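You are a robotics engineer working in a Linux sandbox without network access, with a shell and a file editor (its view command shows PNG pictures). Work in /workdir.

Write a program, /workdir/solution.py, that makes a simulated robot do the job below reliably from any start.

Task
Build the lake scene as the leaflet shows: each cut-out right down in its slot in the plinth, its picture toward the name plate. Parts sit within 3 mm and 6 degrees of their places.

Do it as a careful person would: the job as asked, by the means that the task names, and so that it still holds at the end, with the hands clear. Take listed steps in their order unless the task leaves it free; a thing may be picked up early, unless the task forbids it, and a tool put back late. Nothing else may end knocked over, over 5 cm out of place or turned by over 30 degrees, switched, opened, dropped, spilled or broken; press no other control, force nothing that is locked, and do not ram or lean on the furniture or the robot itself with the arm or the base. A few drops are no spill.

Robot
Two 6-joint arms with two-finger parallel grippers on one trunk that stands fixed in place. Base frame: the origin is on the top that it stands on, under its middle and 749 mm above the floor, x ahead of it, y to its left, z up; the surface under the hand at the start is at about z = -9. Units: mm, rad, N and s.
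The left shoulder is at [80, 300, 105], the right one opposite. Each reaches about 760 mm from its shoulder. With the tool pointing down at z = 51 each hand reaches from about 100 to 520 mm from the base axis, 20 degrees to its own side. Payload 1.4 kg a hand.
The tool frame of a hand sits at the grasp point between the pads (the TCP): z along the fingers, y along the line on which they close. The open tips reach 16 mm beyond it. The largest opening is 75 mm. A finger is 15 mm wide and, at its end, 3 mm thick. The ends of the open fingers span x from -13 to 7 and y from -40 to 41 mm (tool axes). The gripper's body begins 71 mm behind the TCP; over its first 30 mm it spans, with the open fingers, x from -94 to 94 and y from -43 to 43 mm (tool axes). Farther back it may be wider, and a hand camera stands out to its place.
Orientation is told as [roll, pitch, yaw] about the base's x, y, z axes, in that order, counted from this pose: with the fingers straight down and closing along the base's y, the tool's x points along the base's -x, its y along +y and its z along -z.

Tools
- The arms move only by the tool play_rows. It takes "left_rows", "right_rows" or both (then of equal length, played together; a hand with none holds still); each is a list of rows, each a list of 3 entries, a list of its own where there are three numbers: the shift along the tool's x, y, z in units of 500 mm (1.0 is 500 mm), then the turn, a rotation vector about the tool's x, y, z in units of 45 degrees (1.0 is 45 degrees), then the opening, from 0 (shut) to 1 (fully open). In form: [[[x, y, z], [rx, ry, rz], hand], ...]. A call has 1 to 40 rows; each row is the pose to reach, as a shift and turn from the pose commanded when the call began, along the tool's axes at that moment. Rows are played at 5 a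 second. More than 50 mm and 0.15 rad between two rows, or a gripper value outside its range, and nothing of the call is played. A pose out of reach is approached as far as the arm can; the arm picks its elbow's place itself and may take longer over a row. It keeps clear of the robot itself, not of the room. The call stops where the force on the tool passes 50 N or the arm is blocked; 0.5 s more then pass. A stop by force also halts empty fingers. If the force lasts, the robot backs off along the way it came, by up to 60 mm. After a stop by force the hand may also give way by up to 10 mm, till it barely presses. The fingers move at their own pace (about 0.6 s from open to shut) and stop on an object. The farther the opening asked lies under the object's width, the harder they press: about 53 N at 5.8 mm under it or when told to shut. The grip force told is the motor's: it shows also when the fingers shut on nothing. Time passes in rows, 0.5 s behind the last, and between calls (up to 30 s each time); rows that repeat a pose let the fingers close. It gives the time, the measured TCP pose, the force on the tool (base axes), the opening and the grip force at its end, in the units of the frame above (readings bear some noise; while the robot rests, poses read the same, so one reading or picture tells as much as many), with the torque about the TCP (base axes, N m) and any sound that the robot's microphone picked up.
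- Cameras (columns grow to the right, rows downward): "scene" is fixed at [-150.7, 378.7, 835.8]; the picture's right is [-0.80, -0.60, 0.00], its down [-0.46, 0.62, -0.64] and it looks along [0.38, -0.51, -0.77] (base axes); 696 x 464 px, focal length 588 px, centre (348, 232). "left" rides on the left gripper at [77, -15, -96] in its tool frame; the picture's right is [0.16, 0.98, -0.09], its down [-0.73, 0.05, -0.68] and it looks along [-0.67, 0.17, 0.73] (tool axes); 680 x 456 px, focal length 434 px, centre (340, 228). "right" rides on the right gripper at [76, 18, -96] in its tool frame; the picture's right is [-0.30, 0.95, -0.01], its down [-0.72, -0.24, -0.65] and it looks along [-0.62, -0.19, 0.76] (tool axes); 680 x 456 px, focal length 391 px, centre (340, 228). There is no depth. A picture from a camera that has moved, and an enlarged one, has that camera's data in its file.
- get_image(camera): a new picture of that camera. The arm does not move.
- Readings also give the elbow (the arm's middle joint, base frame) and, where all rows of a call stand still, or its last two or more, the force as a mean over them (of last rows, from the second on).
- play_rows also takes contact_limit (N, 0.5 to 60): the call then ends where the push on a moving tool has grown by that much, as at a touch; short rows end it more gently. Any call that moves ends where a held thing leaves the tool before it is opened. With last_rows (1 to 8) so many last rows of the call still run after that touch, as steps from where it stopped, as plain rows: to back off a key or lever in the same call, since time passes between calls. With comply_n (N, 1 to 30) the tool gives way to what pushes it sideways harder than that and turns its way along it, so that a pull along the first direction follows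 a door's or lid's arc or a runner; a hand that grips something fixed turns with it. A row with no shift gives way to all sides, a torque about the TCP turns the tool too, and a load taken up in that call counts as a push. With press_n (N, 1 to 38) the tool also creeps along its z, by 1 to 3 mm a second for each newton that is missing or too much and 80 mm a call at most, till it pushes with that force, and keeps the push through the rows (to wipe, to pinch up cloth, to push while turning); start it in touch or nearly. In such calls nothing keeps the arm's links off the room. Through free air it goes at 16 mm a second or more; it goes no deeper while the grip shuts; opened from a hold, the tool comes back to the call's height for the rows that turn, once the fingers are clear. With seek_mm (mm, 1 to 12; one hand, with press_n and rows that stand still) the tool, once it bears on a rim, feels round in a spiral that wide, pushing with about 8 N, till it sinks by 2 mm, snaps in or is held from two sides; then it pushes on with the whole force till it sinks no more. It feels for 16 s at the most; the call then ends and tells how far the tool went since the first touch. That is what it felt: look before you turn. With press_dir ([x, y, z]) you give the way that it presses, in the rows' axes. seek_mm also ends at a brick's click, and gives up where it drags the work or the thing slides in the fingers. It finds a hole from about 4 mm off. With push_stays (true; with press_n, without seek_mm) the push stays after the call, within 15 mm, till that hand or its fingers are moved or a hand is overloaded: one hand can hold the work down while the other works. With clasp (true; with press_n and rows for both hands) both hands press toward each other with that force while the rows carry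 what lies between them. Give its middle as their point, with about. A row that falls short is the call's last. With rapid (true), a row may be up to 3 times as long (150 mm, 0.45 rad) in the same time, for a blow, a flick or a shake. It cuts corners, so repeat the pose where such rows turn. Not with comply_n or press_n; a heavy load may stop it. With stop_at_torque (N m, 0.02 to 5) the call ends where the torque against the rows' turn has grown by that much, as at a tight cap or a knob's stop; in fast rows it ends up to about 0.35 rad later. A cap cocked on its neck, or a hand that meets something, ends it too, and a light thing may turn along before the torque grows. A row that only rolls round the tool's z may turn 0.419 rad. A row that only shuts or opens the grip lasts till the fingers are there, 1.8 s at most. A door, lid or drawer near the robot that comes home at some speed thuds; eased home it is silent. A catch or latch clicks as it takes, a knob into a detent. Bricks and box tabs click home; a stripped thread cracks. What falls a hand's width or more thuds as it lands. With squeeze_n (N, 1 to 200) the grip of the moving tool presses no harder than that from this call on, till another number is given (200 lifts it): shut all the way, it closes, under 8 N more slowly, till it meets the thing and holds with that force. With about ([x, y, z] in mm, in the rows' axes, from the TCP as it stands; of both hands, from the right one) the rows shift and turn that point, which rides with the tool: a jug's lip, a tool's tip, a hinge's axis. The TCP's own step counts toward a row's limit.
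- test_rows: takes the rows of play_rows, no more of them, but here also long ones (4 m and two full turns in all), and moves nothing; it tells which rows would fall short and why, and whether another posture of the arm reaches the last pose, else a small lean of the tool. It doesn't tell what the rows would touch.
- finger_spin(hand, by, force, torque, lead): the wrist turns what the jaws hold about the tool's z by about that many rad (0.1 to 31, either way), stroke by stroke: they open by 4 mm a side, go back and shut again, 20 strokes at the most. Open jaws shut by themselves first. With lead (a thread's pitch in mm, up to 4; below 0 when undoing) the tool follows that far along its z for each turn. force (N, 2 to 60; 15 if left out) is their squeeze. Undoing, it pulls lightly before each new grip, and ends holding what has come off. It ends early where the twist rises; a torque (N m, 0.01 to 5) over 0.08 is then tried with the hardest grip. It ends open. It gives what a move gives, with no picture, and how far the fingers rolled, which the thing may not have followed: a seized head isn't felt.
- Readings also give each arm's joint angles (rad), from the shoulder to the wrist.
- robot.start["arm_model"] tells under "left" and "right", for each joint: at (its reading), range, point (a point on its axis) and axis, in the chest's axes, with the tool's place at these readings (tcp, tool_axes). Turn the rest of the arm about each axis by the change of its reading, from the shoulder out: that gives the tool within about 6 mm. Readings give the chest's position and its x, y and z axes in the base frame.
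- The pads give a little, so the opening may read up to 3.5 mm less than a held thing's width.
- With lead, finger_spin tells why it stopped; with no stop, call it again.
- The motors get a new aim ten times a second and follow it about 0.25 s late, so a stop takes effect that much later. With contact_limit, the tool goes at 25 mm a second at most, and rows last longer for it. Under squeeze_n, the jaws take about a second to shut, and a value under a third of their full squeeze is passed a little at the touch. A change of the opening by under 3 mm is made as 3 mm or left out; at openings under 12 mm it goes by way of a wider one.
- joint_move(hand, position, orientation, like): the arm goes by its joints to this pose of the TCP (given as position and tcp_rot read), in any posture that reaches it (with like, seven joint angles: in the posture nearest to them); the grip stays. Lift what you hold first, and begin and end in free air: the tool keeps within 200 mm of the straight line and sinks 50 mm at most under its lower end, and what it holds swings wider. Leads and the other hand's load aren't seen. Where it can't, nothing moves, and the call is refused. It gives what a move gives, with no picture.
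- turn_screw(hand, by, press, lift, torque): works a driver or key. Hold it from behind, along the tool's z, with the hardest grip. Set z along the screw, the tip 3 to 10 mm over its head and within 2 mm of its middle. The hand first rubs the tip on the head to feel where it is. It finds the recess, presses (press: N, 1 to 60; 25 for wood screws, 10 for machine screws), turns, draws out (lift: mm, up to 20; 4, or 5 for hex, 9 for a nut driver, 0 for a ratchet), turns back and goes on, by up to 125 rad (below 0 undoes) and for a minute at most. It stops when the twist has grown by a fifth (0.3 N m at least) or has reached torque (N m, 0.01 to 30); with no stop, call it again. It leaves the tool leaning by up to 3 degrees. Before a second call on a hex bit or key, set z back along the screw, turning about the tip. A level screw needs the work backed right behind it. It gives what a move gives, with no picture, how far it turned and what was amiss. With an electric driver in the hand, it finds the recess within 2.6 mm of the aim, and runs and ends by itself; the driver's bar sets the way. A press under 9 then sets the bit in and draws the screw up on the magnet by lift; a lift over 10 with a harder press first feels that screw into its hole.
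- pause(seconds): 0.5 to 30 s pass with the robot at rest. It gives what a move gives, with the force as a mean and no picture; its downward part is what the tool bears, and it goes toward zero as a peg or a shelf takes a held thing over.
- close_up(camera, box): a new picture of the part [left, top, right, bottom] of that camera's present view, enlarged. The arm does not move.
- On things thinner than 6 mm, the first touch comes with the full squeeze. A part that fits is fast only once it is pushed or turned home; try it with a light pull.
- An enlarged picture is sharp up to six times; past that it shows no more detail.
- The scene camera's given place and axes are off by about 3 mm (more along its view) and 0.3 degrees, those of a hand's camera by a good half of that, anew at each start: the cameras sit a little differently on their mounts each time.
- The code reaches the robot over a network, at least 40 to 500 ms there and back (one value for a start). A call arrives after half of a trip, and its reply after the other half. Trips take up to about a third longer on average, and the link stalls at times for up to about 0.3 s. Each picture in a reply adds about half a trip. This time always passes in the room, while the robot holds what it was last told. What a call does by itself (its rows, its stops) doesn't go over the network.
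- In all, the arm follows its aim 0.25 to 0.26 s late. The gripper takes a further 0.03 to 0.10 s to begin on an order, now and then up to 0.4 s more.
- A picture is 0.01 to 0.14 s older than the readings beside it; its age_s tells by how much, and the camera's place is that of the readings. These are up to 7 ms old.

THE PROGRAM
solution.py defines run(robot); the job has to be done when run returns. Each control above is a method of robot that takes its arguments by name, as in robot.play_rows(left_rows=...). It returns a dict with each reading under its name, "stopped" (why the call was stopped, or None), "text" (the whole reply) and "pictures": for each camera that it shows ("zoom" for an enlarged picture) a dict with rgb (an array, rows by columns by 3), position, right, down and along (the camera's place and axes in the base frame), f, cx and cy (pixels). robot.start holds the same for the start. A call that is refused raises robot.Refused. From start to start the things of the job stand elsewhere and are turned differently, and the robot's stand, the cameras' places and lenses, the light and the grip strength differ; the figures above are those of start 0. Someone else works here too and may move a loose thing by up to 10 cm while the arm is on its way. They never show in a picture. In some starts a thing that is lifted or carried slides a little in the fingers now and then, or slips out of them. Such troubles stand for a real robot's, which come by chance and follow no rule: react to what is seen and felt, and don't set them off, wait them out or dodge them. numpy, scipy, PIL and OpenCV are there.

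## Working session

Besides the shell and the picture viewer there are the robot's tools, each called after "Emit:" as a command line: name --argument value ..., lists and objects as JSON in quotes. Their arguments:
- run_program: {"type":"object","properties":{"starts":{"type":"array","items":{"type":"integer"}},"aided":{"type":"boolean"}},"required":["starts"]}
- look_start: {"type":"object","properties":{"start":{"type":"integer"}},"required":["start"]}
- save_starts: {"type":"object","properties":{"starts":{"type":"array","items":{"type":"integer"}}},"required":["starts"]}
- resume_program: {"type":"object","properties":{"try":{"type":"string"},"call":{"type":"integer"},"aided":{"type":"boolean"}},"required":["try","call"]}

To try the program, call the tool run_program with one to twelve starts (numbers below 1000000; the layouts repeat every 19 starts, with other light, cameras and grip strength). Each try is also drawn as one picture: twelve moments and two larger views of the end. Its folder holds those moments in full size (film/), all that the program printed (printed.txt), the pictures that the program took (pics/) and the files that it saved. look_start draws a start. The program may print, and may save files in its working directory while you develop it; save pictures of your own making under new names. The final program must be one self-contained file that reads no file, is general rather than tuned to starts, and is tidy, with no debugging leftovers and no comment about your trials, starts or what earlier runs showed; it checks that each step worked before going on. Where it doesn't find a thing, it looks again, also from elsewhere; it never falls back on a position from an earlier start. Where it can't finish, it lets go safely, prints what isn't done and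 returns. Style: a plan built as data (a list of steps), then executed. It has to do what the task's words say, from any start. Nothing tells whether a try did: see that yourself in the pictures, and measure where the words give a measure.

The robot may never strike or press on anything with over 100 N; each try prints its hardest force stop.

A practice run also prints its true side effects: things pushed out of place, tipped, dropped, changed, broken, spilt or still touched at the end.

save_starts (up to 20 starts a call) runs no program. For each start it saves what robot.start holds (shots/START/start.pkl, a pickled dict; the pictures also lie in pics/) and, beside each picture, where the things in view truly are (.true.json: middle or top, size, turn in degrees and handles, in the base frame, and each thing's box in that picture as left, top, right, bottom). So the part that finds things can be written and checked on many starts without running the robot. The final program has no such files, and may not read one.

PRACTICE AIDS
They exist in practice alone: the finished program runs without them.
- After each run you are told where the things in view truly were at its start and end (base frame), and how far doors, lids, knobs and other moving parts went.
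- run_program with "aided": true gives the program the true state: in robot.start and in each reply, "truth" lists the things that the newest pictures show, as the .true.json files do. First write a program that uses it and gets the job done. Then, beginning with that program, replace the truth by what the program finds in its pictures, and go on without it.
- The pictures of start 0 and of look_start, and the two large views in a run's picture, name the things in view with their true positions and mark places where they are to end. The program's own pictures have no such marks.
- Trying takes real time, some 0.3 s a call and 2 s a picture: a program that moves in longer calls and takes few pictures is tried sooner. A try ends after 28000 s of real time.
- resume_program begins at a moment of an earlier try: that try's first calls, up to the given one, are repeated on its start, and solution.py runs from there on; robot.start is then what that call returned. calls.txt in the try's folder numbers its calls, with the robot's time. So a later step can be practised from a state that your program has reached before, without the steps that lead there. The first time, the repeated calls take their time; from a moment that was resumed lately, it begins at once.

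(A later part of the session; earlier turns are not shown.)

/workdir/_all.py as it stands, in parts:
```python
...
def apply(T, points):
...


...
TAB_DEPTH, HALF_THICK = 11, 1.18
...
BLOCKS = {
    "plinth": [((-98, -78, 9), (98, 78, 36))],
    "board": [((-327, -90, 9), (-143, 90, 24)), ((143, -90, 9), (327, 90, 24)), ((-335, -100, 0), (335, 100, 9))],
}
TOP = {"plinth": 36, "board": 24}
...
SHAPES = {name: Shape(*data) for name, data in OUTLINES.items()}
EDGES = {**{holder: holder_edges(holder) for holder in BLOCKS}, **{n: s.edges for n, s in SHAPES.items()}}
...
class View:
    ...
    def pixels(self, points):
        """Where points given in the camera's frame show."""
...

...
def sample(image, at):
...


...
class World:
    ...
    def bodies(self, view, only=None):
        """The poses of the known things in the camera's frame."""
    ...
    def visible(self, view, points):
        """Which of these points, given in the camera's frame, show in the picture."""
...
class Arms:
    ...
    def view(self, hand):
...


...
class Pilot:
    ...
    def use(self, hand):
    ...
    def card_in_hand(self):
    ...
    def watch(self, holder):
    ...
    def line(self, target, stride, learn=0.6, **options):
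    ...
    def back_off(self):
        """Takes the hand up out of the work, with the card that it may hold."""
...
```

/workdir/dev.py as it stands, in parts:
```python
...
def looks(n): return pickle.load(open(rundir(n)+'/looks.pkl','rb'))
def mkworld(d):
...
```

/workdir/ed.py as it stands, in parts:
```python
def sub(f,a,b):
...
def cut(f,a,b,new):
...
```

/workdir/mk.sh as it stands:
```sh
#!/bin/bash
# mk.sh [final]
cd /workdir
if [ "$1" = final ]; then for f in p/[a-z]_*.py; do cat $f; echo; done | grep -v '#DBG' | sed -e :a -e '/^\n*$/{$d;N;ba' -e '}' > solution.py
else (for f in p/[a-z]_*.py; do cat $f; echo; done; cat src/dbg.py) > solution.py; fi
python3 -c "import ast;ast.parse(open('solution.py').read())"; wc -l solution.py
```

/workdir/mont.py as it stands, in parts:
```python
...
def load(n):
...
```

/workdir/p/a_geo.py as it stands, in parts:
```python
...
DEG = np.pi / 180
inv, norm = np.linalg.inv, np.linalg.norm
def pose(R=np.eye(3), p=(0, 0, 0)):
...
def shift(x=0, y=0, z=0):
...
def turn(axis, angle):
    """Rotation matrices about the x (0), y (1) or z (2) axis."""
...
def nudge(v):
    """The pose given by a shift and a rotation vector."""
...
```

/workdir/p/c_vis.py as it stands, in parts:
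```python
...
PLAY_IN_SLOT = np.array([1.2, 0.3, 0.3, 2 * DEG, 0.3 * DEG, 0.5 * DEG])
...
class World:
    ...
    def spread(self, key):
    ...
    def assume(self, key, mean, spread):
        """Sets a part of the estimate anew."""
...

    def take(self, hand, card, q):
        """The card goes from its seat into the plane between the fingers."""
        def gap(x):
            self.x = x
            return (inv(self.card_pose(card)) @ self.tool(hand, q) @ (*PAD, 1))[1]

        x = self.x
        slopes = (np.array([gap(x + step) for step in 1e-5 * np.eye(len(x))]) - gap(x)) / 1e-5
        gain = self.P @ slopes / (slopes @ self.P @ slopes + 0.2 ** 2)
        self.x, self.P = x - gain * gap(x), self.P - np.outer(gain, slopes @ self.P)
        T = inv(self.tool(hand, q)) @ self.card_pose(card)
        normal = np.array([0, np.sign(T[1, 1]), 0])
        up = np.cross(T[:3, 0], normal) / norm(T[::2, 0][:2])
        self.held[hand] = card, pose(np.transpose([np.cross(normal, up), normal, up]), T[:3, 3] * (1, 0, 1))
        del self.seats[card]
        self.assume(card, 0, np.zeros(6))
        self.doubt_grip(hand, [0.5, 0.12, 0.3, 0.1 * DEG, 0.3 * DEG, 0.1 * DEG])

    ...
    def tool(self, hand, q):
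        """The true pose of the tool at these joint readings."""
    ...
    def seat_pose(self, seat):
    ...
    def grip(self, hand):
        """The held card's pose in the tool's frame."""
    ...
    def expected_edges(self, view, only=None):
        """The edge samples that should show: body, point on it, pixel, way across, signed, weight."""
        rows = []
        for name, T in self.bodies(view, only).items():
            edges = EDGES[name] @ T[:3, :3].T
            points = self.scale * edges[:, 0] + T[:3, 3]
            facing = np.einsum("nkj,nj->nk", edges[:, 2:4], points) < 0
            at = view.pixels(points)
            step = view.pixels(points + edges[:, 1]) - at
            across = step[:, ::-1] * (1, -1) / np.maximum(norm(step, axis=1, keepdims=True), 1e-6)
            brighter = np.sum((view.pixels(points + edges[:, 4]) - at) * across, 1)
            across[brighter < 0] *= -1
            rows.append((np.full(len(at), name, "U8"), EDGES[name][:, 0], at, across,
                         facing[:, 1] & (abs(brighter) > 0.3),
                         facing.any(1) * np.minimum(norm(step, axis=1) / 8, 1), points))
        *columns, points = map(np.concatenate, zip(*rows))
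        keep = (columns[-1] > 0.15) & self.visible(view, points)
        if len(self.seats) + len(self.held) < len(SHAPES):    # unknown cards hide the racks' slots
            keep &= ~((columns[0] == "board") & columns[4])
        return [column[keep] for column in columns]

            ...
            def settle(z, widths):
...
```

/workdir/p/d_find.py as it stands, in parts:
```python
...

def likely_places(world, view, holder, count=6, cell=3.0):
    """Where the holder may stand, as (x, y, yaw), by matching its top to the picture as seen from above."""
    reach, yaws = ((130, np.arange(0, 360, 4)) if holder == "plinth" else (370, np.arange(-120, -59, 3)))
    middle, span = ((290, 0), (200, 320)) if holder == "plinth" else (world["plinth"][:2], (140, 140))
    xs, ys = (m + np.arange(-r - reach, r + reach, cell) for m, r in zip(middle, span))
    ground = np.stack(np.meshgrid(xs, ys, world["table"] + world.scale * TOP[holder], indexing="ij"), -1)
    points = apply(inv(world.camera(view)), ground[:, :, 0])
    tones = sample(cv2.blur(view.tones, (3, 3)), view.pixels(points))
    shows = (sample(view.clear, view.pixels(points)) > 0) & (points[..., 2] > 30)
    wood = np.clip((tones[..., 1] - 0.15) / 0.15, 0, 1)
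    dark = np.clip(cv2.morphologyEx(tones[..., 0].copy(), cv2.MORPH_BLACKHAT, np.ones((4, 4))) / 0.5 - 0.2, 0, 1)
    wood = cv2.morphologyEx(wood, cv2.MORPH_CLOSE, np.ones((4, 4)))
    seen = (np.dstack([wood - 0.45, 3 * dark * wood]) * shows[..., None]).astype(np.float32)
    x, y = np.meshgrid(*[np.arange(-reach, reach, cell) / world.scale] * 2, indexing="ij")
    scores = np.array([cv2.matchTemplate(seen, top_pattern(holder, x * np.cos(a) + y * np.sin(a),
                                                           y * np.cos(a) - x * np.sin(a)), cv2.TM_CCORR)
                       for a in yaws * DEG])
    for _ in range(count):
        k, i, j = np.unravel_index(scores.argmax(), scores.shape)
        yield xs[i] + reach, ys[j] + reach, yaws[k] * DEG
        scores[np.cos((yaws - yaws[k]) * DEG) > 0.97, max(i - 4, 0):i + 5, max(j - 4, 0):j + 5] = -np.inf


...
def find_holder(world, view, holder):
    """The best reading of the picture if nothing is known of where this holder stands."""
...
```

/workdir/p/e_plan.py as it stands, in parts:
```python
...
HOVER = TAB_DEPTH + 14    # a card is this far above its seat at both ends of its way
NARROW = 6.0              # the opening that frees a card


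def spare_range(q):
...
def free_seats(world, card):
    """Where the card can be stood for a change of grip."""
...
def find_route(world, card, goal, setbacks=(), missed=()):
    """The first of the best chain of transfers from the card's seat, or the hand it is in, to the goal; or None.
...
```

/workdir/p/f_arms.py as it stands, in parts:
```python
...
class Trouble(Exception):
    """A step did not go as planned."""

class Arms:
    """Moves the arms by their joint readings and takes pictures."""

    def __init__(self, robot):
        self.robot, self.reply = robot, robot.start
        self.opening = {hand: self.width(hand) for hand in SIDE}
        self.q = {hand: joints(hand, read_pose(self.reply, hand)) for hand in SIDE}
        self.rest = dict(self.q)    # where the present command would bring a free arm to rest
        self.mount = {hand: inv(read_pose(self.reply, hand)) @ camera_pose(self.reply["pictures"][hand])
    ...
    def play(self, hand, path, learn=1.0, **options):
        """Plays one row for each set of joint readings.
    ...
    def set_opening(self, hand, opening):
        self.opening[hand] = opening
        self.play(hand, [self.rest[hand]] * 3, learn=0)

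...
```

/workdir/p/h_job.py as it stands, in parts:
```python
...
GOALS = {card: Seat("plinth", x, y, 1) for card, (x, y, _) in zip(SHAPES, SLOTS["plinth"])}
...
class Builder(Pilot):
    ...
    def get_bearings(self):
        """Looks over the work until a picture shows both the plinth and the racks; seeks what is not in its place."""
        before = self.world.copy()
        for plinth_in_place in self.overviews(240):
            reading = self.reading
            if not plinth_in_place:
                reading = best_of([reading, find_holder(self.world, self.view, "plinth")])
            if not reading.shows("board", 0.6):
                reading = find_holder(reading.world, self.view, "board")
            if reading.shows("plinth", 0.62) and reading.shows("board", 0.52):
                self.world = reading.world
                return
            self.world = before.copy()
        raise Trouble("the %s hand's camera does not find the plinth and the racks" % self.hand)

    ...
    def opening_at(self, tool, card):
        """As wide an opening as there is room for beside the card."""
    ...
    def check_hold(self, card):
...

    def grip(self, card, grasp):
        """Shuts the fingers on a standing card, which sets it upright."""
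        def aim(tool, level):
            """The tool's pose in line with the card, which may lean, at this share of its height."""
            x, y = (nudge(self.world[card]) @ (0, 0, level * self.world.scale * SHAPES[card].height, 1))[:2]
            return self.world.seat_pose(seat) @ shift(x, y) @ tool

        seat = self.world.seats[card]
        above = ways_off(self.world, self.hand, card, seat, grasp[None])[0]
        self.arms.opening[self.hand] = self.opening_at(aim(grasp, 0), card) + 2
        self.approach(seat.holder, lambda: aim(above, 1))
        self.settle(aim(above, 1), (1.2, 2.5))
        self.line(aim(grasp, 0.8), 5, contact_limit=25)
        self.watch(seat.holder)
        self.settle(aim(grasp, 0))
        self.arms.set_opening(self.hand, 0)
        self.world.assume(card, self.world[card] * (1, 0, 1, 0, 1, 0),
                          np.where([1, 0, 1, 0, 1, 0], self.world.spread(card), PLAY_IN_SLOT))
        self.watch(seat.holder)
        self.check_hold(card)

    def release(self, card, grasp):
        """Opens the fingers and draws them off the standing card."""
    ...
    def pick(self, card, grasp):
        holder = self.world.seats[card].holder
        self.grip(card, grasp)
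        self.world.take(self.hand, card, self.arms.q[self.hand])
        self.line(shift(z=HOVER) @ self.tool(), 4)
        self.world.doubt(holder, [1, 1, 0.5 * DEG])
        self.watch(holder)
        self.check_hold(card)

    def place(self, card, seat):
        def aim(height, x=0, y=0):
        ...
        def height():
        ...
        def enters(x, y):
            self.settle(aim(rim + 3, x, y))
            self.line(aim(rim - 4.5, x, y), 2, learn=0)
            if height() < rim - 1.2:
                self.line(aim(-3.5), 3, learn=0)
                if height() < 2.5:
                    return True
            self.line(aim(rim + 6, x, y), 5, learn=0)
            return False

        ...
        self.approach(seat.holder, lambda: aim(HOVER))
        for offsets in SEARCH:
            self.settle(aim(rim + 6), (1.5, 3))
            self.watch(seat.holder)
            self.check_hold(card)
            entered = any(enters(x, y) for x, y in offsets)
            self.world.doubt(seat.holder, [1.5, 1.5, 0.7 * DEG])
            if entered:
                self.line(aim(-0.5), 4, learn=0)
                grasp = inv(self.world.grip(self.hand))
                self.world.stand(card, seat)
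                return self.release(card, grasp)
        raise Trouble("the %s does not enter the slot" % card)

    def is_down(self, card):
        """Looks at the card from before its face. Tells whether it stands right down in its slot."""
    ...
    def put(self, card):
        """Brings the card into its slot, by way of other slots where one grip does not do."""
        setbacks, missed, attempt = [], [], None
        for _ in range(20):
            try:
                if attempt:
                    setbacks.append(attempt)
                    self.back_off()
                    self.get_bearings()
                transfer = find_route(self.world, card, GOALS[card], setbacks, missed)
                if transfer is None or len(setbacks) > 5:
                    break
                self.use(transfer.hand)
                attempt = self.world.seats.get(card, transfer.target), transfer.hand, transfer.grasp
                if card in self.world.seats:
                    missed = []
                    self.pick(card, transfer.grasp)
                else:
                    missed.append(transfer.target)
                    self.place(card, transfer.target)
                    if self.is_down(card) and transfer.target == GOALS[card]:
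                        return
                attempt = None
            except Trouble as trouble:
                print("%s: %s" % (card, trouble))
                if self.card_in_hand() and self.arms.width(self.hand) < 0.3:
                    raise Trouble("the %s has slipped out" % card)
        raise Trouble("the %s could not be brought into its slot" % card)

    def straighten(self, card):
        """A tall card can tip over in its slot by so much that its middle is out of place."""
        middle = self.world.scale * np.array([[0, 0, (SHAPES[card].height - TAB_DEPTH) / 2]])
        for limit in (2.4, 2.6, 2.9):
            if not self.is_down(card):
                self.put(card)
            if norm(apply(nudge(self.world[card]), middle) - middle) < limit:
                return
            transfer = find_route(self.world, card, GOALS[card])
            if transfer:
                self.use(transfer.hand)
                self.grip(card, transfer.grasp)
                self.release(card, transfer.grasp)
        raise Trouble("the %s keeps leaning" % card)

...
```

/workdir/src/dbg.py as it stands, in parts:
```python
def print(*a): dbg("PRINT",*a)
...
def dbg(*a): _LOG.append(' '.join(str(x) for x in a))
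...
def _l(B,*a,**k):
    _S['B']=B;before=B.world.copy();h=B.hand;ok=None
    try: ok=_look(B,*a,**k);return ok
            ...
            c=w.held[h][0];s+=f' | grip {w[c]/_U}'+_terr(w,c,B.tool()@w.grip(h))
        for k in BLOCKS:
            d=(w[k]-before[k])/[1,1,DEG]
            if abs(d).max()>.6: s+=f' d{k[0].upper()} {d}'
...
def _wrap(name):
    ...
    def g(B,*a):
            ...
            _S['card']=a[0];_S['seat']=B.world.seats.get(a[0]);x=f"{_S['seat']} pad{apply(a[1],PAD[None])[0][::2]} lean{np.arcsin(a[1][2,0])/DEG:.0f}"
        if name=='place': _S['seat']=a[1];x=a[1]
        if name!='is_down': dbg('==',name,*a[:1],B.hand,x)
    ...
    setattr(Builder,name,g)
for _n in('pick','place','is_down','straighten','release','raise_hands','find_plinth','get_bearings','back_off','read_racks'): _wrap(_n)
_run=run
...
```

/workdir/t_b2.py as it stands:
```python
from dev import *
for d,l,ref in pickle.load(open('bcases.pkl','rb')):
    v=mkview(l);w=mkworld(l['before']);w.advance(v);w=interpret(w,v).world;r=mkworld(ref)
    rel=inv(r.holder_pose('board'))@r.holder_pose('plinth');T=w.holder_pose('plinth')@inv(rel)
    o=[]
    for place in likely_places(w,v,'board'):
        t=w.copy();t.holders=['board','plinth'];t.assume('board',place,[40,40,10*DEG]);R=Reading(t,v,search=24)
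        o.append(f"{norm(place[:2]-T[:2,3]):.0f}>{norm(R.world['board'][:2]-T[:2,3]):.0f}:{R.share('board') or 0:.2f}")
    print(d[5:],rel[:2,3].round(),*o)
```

```bash
cd /workdir && cat ed.py && python3 - <<'E'
from ed import *
sub('p/d_find.py','''def likely_places(''','''def woodiness(tones):
    return np.clip((tones[..., 1] - 0.15) / 0.15, 0, 1)


def wooden_rim(world, view, holder):
    """The share of the rim of the holder's top that looks like wood."""
    points, outward = EDGES[holder][:, 0], EDGES[holder][:, 2:4].sum(1) * (1, 1, 0)
    rim = (points - 6 * outward)[(points[:, 2] == TOP[holder]) & outward.any(1)]
    rim = apply(world.bodies(view, holder)[holder], world.scale * rim)
    shows = world.visible(view, rim)
    return woodiness(sample(view.tones, view.pixels(rim))) @ shows / max(shows.sum(), 1)


def likely_places(''')
sub('p/d_find.py','''    wood = np.clip((tones[..., 1] - 0.15) / 0.15, 0, 1)
''','')
sub('p/d_find.py','cv2.morphologyEx(wood, cv2.MORPH_CLOSE','cv2.morphologyEx(woodiness(tones), cv2.MORPH_CLOSE')
E
sed -i 's/:{R.share(.board.) or 0:.2f}/:{R.share("board") or 0:.2f},{R.score:.0f},w{wooden_rim(R.world,v,"board"):.2f}/; s/o.append(f"\(.*\)")$/o.append(f"""\1""")/' t_b2.py; python3 t_b2.py | cut -c1-175
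```

```text
def sub(f,a,b):
    f='/workdir/'+f;s=open(f).read();assert s.count(a)==1,(f,a,s.count(a));open(f,'w').write(s.replace(a,b))
def cut(f,a,b,new):
    f='/workdir/'+f;s=open(f).read();i=s.index(a);j=s.index(b,i+1) if b else len(s);open(f,'w').write(s[:i]+new+s[j:])
018_start0 [  6. -34.] 11>1:0.63,116,w0.73 29>5:0.46,97,w0.67 8>1:0.64,116,w0.73 26>2:0.64,116,w0.73 44>5:0.46,96,w0.67 65>36:0.25,72,w0.62
018_start13 [-25. -26.] 70>71:0.59,121,w0.58 52>57:0.44,102,w0.58 83>72:0.58,120,w0.58 63>65:0.45,99,w0.70 162>170:0.20,81,w0.43 132>142:0.25,85,w0.48
018_start16 [12. -9.] 193>218:0.09,68,w0.04 179>183:0.15,78,w0.07 172>159:0.12,78,w0.01 184>184:0.11,78,w0.02 203>223:0.06,71,w0.01 176>177:0.10,78,w0.03
018_start5 [ 26. -44.] 15>1:0.56,114,w0.72 33>47:0.31,77,w0.49 4>0:0.56,114,w0.72 16>19:0.67,128,w0.84 48>62:0.35,82,w0.40 36>49:0.30,76,w0.48
019_start0 [  6. -34.] 18>19:0.48,97,w0.62 3>3:0.49,99,w0.66 13>3:0.49,99,w0.66 32>46:0.31,80,w0.75 20>18:0.48,98,w0.62 28>3:0.49,99,w0.66
019_start1 [-11.  -3.] 3>1:0.69,164,w0.74 14>1:0.69,164,w0.74 12>1:0.69,164,w0.74 17>2:0.69,164,w0.74 18>2:0.69,164,w0.74 18>1:0.69,163,w0.74
019_start13 [-25. -26.] 7>1:0.57,115,w0.59 27>20:0.60,119,w0.67 17>0:0.57,115,w0.59 23>12:0.32,82,w0.48 8>1:0.57,115,w0.59 112>105:0.14,73,w0.33
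019_start16 [12. -9.] 30>25:0.47,128,w0.63 15>1:0.65,149,w0.80 15>19:0.71,155,w0.86 30>39:0.34,118,w0.91 44>50:0.34,108,w0.50 45>28:0.27,110,w0.60
019_start2 [8. 4.] 26>9:0.39,123,w0.45 11>18:0.68,158,w0.62 7>1:0.60,149,w0.52 30>25:0.28,111,w0.38 40>65:0.71,155,w0.77 32>36:0.31,115,w0.57
019_start3 [ 0. -0.] 6>1:0.60,134,w0.77 19>32:0.40,104,w0.57 12>2:0.60,134,w0.76 35>34:0.40,104,w0.57 12>1:0.60,134,w0.77 19>1:0.60,134,w0.77
019_start4 [-17. -53.] 18>3:0.58,94,w0.67 3>2:0.58,95,w0.67 33>18:0.60,94,w0.65 14>19:0.45,74,w0.50 22>64:0.43,74,w0.80 27>16:0.59,92,w0.66
019_start8 [-7. -3.] 2>1:0.68,122,w0.62 17>2:0.68,123,w0.62 39>20:0.65,115,w0.72 13>1:0.68,123,w0.62 15>1:0.68,123,w0.62 53>20:0.41,85,w0.65
020_start47 [-23.  -9.] 9>2:0.75,137,w0.86 23>18:0.48,83,w0.67 18>2:0.75,137,w0.86 33>3:0.75,136,w0.86 38>27:0.45,78,w0.67 27>2:0.75,137,w0.86
020_start49 [-32. -24.] 10>1:0.67,112,w0.70 23>2:0.67,111,w0.70 37>30:0.27,54,w0.57 22>1:0.67,112,w0.70 34>26:0.26,55,w0.58 38>31:0.24,48,w0.56
020_start50 [ -9. -39.] 3>2:0.73,167,w0.71 17>2:0.73,167,w0.71 13>2:0.73,167,w0.71 18>3:0.73,167,w0.71 13>2:0.74,168,w0.71 32>3:0.73,167,w0.71
020_start52 [17.  2.] 3>2:0.78,138,w0.83 12>17:0.59,115,w0.57 18>2:0.78,139,w0.83 16>1:0.78,139,w0.83 27>18:0.59,115,w0.57 183>169:0.08,56,w0.13
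020_start53 [ -3. -43.] 5>1:0.65,116,w0.66 13>6:0.41,73,w0.58 18>2:0.64,116,w0.66 28>31:0.36,64,w0.49 19>1:0.65,116,w0.66 11>1:0.65,116,w0.66
020_start55 [-8. -7.] 5>0:0.72,147,w0.75 13>1:0.72,147,w0.75 19>1:0.72,147,w0.75 19>21:0.51,108,w0.63 27>20:0.57,119,w0.66 24>1:0.72,147,w0.75
020_start56 [  6. -12.] 1>3:0.67,99,w0.81 14>4:0.67,99,w0.81 29>6:0.49,78,w0.75 16>3:0.68,100,w0.81 15>3:0.67,99,w0.81 18>4:0.67,99,w0.81
020_start57 [  7. -34.] 18>13:0.56,115,w0.39 5>1:0.70,140,w0.50 32>8:0.30,66,w0.33 20>2:0.70,139,w0.50 17>16:0.52,107,w0.39 35>20:0.25,56,w0.34
020_start58 [-10.  -3.] 5>0:0.65,156,w0.51 14>1:0.65,157,w0.51 16>24:0.42,112,w0.44 29>2:0.65,158,w0.51 20>0:0.65,157,w0.51 10>1:0.64,155,w0.51
020_start59 [7. 4.] 6>1:0.58,124,w0.61 14>19:0.58,124,w0.65 28>64:0.45,103,w0.80 18>1:0.58,124,w0.61 28>20:0.58,123,w0.64 43>65:0.62,125,w0.85
020_start61 [-17. -53.] 12>2:0.66,111,w0.74 26>2:0.66,110,w0.74 7>2:0.66,111,w0.74 42>2:0.66,110,w0.74 22>1:0.66,110,w0.74 31>1:0.66,111,w0.74
020_start62 [ 26. -43.] 7>0:0.71,127,w0.90 12>1:0.71,126,w0.90 10>0:0.71,126,w0.90 22>6:0.55,104,w0.89 19>21:0.48,91,w0.85 17>1:0.71,126,w0.90
```

```bash
cd /workdir && python3 - <<'E'
from ed import *
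sub('p/c_vis.py','''    # unknown cards hide the racks' slots
            keep &= ~((columns[0] == "board") & columns[4])''','''    # unknown cards hide the racks' slots and rear
            keep &= ~((columns[0] == "board") & (columns[4] | (columns[1][:, 1] > 60)))''')
sub('p/d_find.py',"& outward.any(1)]","& outward.any(1) & (points[:, 1] < 0)]")
E
python3 t_b2.py | cut -c1-175
```

```text
018_start0 [  6. -34.] 11>1:0.72,119,w0.86 29>1:0.72,119,w0.86 8>1:0.72,119,w0.86 26>2:0.72,119,w0.86 44>5:0.54,104,w0.84 65>37:0.26,81,w0.63
018_start13 [-25. -26.] 70>71:0.69,126,w0.78 52>55:0.52,110,w0.39 83>72:0.72,129,w0.78 63>71:0.72,129,w0.78 162>164:0.10,89,w0.68 132>148:0.11,93,w0.71
018_start16 [12. -9.] 193>192:0.06,77,w0.06 179>181:0.00,86,w0.05 172>171:0.00,89,w0.09 184>172:0.11,85,w0.18 203>192:0.06,77,w0.02 176>164:0.00,88,w0.12
018_start5 [ 26. -44.] 15>1:0.78,125,w1.00 33>37:0.50,108,w0.96 4>0:0.77,124,w1.00 16>13:0.67,116,w0.74 48>62:0.43,99,w0.81 36>35:0.51,107,w0.95
019_start0 [  6. -34.] 18>13:0.54,104,w0.53 3>2:0.66,114,w0.96 13>3:0.66,114,w0.96 32>24:0.41,95,w0.47 20>13:0.54,104,w0.53 28>3:0.66,114,w0.96
019_start1 [-11.  -3.] 3>1:0.87,173,w0.91 14>1:0.87,173,w0.91 12>1:0.87,173,w0.91 17>20:0.60,142,w0.90 18>2:0.87,173,w0.91 18>1:0.87,173,w0.91
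019_start13 [-25. -26.] 7>1:0.72,125,w0.78 27>26:0.52,107,w0.39 17>0:0.72,125,w0.78 23>1:0.34,88,w0.72 8>1:0.71,125,w0.78 112>118:0.16,93,w0.75
019_start16 [12. -9.] 30>33:0.62,142,w1.00 15>1:0.84,154,w0.96 15>1:0.84,153,w0.96 30>29:0.39,128,w0.97 44>47:0.50,133,w0.97 45>45:0.43,130,w1.00
019_start2 [8. 4.] 26>25:0.75,148,w0.68 11>1:0.87,160,w0.84 7>0:0.87,160,w0.84 30>28:0.73,147,w0.63 40>40:0.75,147,w0.67 32>26:0.34,129,w0.54
019_start3 [ 0. -0.] 6>1:0.80,146,w0.98 19>30:0.50,120,w0.98 12>2:0.79,146,w0.98 35>33:0.49,119,w0.99 12>1:0.79,146,w0.98 19>1:0.80,146,w0.98
019_start4 [-17. -53.] 18>3:0.71,99,w0.93 3>2:0.77,104,w0.93 33>32:0.57,88,w0.63 14>2:0.77,104,w0.93 22>3:0.77,104,w0.93 27>17:0.28,68,w0.62
019_start8 [-7. -3.] 2>1:0.85,132,w0.89 17>2:0.85,132,w0.89 39>38:0.64,107,w0.46 13>1:0.85,132,w0.89 15>1:0.85,132,w0.89 53>53:0.60,104,w0.43
020_start47 [-23.  -9.] 9>2:0.91,145,w0.96 23>18:0.61,102,w0.72 18>3:0.91,145,w0.96 33>3:0.92,145,w0.96 38>34:0.56,94,w0.95 27>28:0.45,81,w0.59
020_start49 [-32. -24.] 10>1:0.84,120,w0.73 23>3:0.84,120,w0.73 37>22:0.25,60,w0.62 22>1:0.84,120,w0.73 34>3:0.83,119,w0.73 38>15:0.26,61,w0.60
020_start50 [ -9. -39.] 3>2:0.88,177,w0.88 17>3:0.88,177,w0.88 13>2:0.88,177,w0.88 18>3:0.88,177,w0.88 13>2:0.89,178,w0.88 32>3:0.89,178,w0.88
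020_start52 [17.  2.] 3>2:0.85,137,w0.96 12>12:0.58,115,w0.39 18>2:0.87,138,w0.96 16>1:0.87,138,w0.96 27>30:0.35,95,w0.33 183>168:0.06,73,w0.37
020_start53 [ -3. -43.] 5>2:0.80,127,w0.82 13>1:0.80,127,w0.82 18>5:0.70,114,w0.81 28>15:0.51,92,w0.60 19>1:0.80,127,w0.82 11>2:0.80,127,w0.82
020_start55 [-8. -7.] 5>0:0.90,156,w0.96 13>10:0.69,131,w0.40 19>1:0.90,156,w0.96 19>22:0.63,124,w0.96 27>2:0.90,156,w0.96 24>1:0.90,156,w0.96
020_start56 [  6. -12.] 1>3:0.78,103,w0.95 14>4:0.80,105,w0.95 29>7:0.56,84,w0.89 16>3:0.79,104,w0.95 15>3:0.78,103,w0.95 18>4:0.78,103,w0.95
020_start57 [  7. -34.] 18>1:0.85,150,w0.67 5>1:0.85,150,w0.67 32>7:0.70,116,w0.64 20>2:0.85,149,w0.67 17>9:0.51,104,w0.54 35>8:0.70,116,w0.64
020_start58 [-10.  -3.] 5>0:0.72,164,w0.56 14>1:0.73,165,w0.56 16>23:0.52,131,w0.49 29>2:0.73,165,w0.56 20>1:0.72,164,w0.56 10>1:0.72,164,w0.56
020_start59 [7. 4.] 6>1:0.76,136,w0.86 14>2:0.76,136,w0.87 28>4:0.51,114,w0.82 18>1:0.76,136,w0.86 28>4:0.51,113,w0.82 43>43:0.57,116,w0.53
020_start61 [-17. -53.] 12>2:0.80,120,w0.96 26>3:0.80,120,w0.96 7>2:0.80,120,w0.96 42>3:0.80,120,w0.96 22>1:0.80,120,w0.96 31>2:0.80,120,w0.96
020_start62 [ 26. -43.] 7>0:0.80,130,w0.99 12>1:0.80,130,w0.99 10>0:0.80,130,w0.99 22>1:0.80,130,w0.99 19>21:0.56,101,w0.99 17>1:0.80,130,w0.99
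```

```bash
cd /workdir && python3 - <<'E'
from ed import *
cut('p/d_find.py','def woodiness(','def likely_places(','')
sub('p/d_find.py','''    dark = np.clip(''','''    wood = np.clip((tones[..., 1] - 0.15) / 0.15, 0, 1)
    dark = np.clip(''')
sub('p/d_find.py','cv2.morphologyEx(woodiness(tones), cv2.MORPH_CLOSE','cv2.morphologyEx(wood, cv2.MORPH_CLOSE')
f='p/h_job.py'
sub(f,'''            if not reading.shows("board", 0.6):
                reading = find_holder(reading.world, self.view, "board")
            if reading.shows("plinth", 0.62) and reading.shows("board", 0.52):''','''            if not reading.shows("board", 0.65):
                reading = find_holder(reading.world, self.view, "board")
            if reading.shows("plinth", 0.62) and reading.shows("board", 0.58):''')
sub(f,"if height() < 2.5:","if height() < rim / 2:")
sub(f,'''                self.line(aim(-0.5), 4, learn=0)
''','''                self.line(aim(max(height() - 1, -0.5)), 4, learn=0)
''')
sub(f,'''    def grip(self, card, grasp):
        """Shuts the fingers on a standing card, which sets it upright."""''','''    def grip(self, card, grasp, opening=0):
        """Closes the fingers on a standing card, which sets it upright."""''')
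sub(f,'''        self.arms.set_opening(self.hand, 0)
        self.world.assume(card, self.world[card] * (1, 0, 1, 0, 1, 0),
                          np.where([1, 0, 1, 0, 1, 0], self.world.spread(card), PLAY_IN_SLOT))
        self.watch(seat.holder)
        self.check_hold(card)
''','''        self.arms.set_opening(self.hand, opening)
        self.world.forget_lean(card)
        self.watch(seat.holder)
''')
sub(f,'''        self.grip(card, grasp)
        self.world.take(''','''        self.grip(card, grasp)
        self.check_hold(card)
        self.world.take(''')
sub('p/c_vis.py','''    def take(self''','''    def forget_lean(self, card):
        kept = np.array([1, 0, 1, 0, 1, 0])
        self.assume(card, self[card] * kept, np.where(kept, self.spread(card), PLAY_IN_SLOT))

    def take(self''')
cut(f,'    def straighten(self, card):',None,'''    def balance(self, card, grasp):
        """Brings the card's top over its foot between nearly shut fingers, until it stays there."""
        seat, aside = self.world.seats[card], 0
        self.grip(card, grasp, LOOSE)
        for _ in range(4):
            self.arms.set_opening(self.hand, LOOSE)
            self.settle(self.world.seat_pose(seat) @ shift(y=aside) @ grasp, (0.6, 2))
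            self.arms.set_opening(self.hand, self.opening_at(self.tool(), card))
            self.world.forget_lean(card)
            self.watch(seat.holder)
            lean = self.world[card][3]
            if abs(lean) < 1.2 * DEG:
                break
            aside += np.sign(lean)
        self.release(card, grasp)

    def straighten(self, card):
        """A tall card can tip over in its slot by so much that its middle is out of place."""
        middle = self.world.scale * np.array([[0, 0, (SHAPES[card].height - TAB_DEPTH) / 2]])
        for limit in (2.4, 2.6, 2.8, 3.0):
            if self.world.seats.get(card) != GOALS[card] or not self.is_down(card):
                self.put(card)
            if norm(apply(nudge(self.world[card]), middle) - middle) < limit:
                return
            transfer = find_route(self.world, card, GOALS[card])
            if transfer and limit < 3:
                self.use(transfer.hand)
                self.balance(card, transfer.grasp)
        raise Unfinished("the %s keeps leaning" % card)

    def withdraw(self):
        self.use(None)

    def carry_out(self, step, *arguments):
        """Does a step of the plan; after a trouble it backs off, looks round and begins the step anew."""
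        for attempt in range(3):
            try:
                if attempt and "board" in self.world.holders:
                    self.back_off()
                    self.get_bearings()
                return getattr(self, step)(*arguments)
            except Trouble as trouble:
                print("%s: %s" % (step, trouble))
        raise Unfinished("%s failed three times" % step)

    def let_go(self):
        """Stands a card that is still in the hand in any slot that will take it."""
        card = self.card_in_hand()
        seats = sorted(free_seats(self.world, card), key=lambda seat: seat.holder) if card else []
        for seat in seats:
            transfer = self.card_in_hand() and find_route(self.world, card, seat)
            if transfer and transfer.target == seat:
                with suppress(Trouble):
                    self.back_off()
                    self.place(card, seat)


PLAN = ([("raise_hands",), ("find_plinth",), ("get_bearings",), ("read_racks",)]
        + [("put", card) for card in SHAPES]
        + [("straighten", card) for card in ("pine", "maple", "mountain", "sky")]
        + [("withdraw",)])
RETREAT = [("let_go",), ("back_off",), ("withdraw",)]


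def run(robot):
    builder = Builder(robot)
    for number, step in enumerate(PLAN):
        try:
            builder.carry_out(*step)
        except Unfinished as reason:
            print("Stopped, as %s. Not done: %s." % (reason, ", ".join(map(" ".join, PLAN[number:-1]))))
            for way_out in RETREAT if builder.hand else ():
                with suppress(Unfinished):
                    builder.carry_out(*way_out)
            return
    print("The lake scene is built.")
''')
sub(f,'raise Trouble("the %s has slipped out" % card)','raise Unfinished("the %s has slipped out" % card)')
sub(f,'raise Trouble("the %s could not be brought','raise Unfinished("the %s could not be brought')
sub('p/f_arms.py','''class Arms:''','''class Unfinished(Exception):
    """A step cannot be done."""


class Arms:''')
sub('p/f_arms.py','''        self.opening[hand] = opening
        self.play(hand, [self.rest[hand]] * 3, learn=0)''','''        if opening != self.opening[hand]:
            self.opening[hand] = opening
            self.play(hand, [self.rest[hand]] * 3, learn=0)''')
sub('p/e_plan.py','''NARROW = 6.0              # the opening that frees a card
''','''NARROW = 6.0              # the opening that frees a card
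LOOSE = 3.3               # the opening that guides a card without pinching it
''')
sub('src/dbg.py',"'straighten','release'","'straighten','balance','let_go','release'")
sub('src/dbg.py',"        if name=='place':","        if name=='balance': _S['card']=a[0]\n        if name=='place':")
sub('src/dbg.py',"        for k in BLOCKS:\n            d=","        elif _S.get('card') in w.seats:\n            c=_S['card'];s+=f' lean {w[c][3]/DEG:.1f}/{_S[\"truth\"].get(c,{}).get(\"tilt\")}'\n        for k in BLOCKS:\n            d=")
E
cat p/a_geo.py
```

```text
"""Builds the lake scene: takes each cut-out from its rack and stands it in its slot in the plinth."""
import itertools
from dataclasses import dataclass

import cv2
import numpy as np
from scipy.spatial.transform import Rotation

# ---------------------------------------------------------------- geometry (mm, rad)

DEG = np.pi / 180
inv, norm = np.linalg.inv, np.linalg.norm


def pose(R=np.eye(3), p=(0, 0, 0)):
    R, p = np.asarray(R, float), np.asarray(p, float)
    T = np.zeros(np.broadcast_shapes(R.shape[:-2], p.shape[:-1]) + (4, 4))
    T[..., :3, :3], T[..., :3, 3], T[..., 3, 3] = R, p, 1
    return T


def shift(x=0, y=0, z=0):
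    return pose(p=np.stack(np.broadcast_arrays(x, y, z), -1))


def turn(axis, angle):
    """Rotation matrices about the x (0), y (1) or z (2) axis."""
    i, j = (axis + 1) % 3, (axis + 2) % 3
    R = np.zeros(np.shape(angle) + (3, 3))
    R[..., axis, axis] = 1
    R[..., i, i] = R[..., j, j] = np.cos(angle)
    R[..., j, i] = np.sin(angle)
    R[..., i, j] = -R[..., j, i]
    return R


def nudge(v):
    """The pose given by a shift and a rotation vector."""
    return pose(cv2.Rodrigues(np.array(v[3:], float))[0], v[:3])


def offset(T):
    """The shift and the rotation vector of a pose."""
    return np.r_[T[:3, 3], Rotation.from_matrix(T[:3, :3]).as_rotvec()]


def apply(T, points):
    return points @ np.swapaxes(T[..., :3, :3], -1, -2) + T[..., None, :3, 3]


def box_distance(points, low, high):
    beyond = np.maximum(low - points, points - high)
    return norm(np.maximum(beyond, 0), axis=-1) + np.minimum(beyond.max(-1), 0)


# ---------------------------------------------------------------- the robot

SIDE = {"left": 1, "right": -1}
FINGERS_DOWN = np.diag([-1.0, 1, -1])
UPPER_ARM, FOREARM, ELBOW_BEND, WRIST_LINK = 264.0, 252.3, 0.240, 74.0
WRIST_TO_TCP = np.array([44.1, 0, 166.3])


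def elbow_and_wrist(hand, q):
    """The elbow, the forearm's end and the wrist at the joint angles q (..., 6)."""
    swing, shoulder, elbow, wrist = np.moveaxis(q, -1, 0)[:4]
    out, up, points = 20.0, 105.0, []
    for length, slope in ((UPPER_ARM, shoulder), (FOREARM, shoulder + elbow - ELBOW_BEND),
                          (WRIST_LINK, shoulder + elbow + wrist)):
        out, up = out + length * np.sin(slope), up + length * np.cos(slope)
        points.append(np.stack([60 + out * np.cos(swing), 300 * SIDE[hand] + out * np.sin(swing), up], -1))
    return points


def forward(hand, q):
    """The tool's pose at the joint angles q (..., 6)."""
    q = np.asarray(q, float)
    R = (turn(2, q[..., 0]) @ turn(1, q[..., 1:4].sum(-1) - np.pi) @ turn(0, q[..., 4])
         @ turn(2, q[..., 5]) @ FINGERS_DOWN)
    return pose(R, elbow_and_wrist(hand, q)[2] + R @ WRIST_TO_TCP)


def joints(hand, T):
    """The joint angles for the tool poses T (..., 4, 4); not a number where out of reach."""
    wrist = T[..., :3, 3] - T[..., :3, :3] @ WRIST_TO_TCP - (60, 300 * SIDE[hand], 105)
    swing = np.arctan2(wrist[..., 1], wrist[..., 0])
    M = turn(2, -swing) @ T[..., :3, :3] @ FINGERS_DOWN
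    pitch = np.arctan2(M[..., 0, 2], M[..., 2, 2])
    out = np.hypot(wrist[..., 0], wrist[..., 1]) + WRIST_LINK * np.sin(pitch) - 20
    up = wrist[..., 2] + WRIST_LINK * np.cos(pitch)
    with np.errstate(invalid="ignore"):
        bend = np.arccos((out ** 2 + up ** 2 - UPPER_ARM ** 2 - FOREARM ** 2) / (2 * UPPER_ARM * FOREARM))
    shoulder = np.arctan2(out, up) - np.arctan2(FOREARM * np.sin(bend), UPPER_ARM + FOREARM * np.cos(bend))
    elbow = bend + ELBOW_BEND
    return np.stack([swing, shoulder, elbow, np.pi + pitch - shoulder - elbow,
                     -np.arcsin(np.clip(M[..., 1, 2], -1, 1)), np.arctan2(M[..., 1, 0], M[..., 1, 1])], -1)


def read_pose(reply, hand):
    R = Rotation.from_euler("xyz", reply[hand + "_tcp_rot"]).as_matrix()
    return pose(R @ FINGERS_DOWN, reply[hand + "_position"])


# A finger, level by level: tool z, its back edge in x, its thickness. Its front edge is at x = 7.
FINGER = np.array([(16, -5, 3), (4, -15, 5.5), (-11, -30, 8.5), (-34, -53, 17), (-49, -75, 23),
                   (-54, -94, 25), (-71, -94, 25)], float)
PAD = np.array([1.0, 0, 10])    # the middle of the pads in the tool's frame
```

```bash
cd /workdir && python3 - <<'E'
from ed import *
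sub('p/a_geo.py','from dataclasses','from contextlib import suppress\nfrom dataclasses')
sub('p/h_job.py','''                    raise Unfinished("the %s has slipped out" % card)''','''                    del self.world.held[self.hand]
                    raise Unfinished("the %s has slipped out" % card)''')
E
./mk.sh; cat slips.py; cat > ok.py <<'E'
# ok.py RUN : last known true pose of each card in the aided looks against its slot
from dev import *
for d in sorted(glob.glob(f'/workdir/runs/{int(sys.argv[1]):03d}_*'),key=lambda d:int(d.split('start')[1])):
    L=pickle.load(open(d+'/looks.pkl','rb'));tr={}
    for l in L: tr.update(l['truth'])
    p=tr['plinth'];s=mkworld(L[-1]['after']).scale;T=pose(turn(2,p['yaw']*DEG),p['centre'][:2]+[p['foot_top_z'][1]]);o=[]
    for c in SHAPES:
        t=tr[c];ol=SHAPES[c].outline;m=(ol.max(0)+ol.min(0))/2
        e=apply(inv(T),np.array([t['centre']],float))[0]-s*np.array([GOALS[c].x+m[0],GOALS[c].y,m[1]]);dy=(t['yaw']-p['yaw']+180)%360-180
        if norm(e)>2.6 or abs(dy)>2 or (c=='sky' and t['tilt']>1): o.append(f"{c}{e.round(1)}y{dy:.0f}t{t['tilt']}")
    print(d.split('start')[1],'OK' if not o else ' '.join(o)[:200],end=' | ')
E
```

```text
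1508 solution.py
import sys,glob,re,numpy as np
for d in sorted(glob.glob(f'/workdir/runs/{int(sys.argv[1]):03d}_*')):
    n=0;card=None;seen=set()
    for l in open(d+'/log.txt'):
        if l.startswith('== pick'): card=l.split()[2]
        m=re.search(r'grip \[(.*?)\] true\[(.*?)\]t(\d+)/(\d+)',l)
        if m:
            n+=1;e=np.array(m[2].split(),float);g=np.array(m[1].split(),float)
            if (abs(e).max()>2.3 or abs(int(m[3])-int(m[4]))>1 or abs(g).max()>1.5) and card not in seen: seen.add(card);print(d[-8:],card,re.sub(' +',' ',l.strip())[:170])
```

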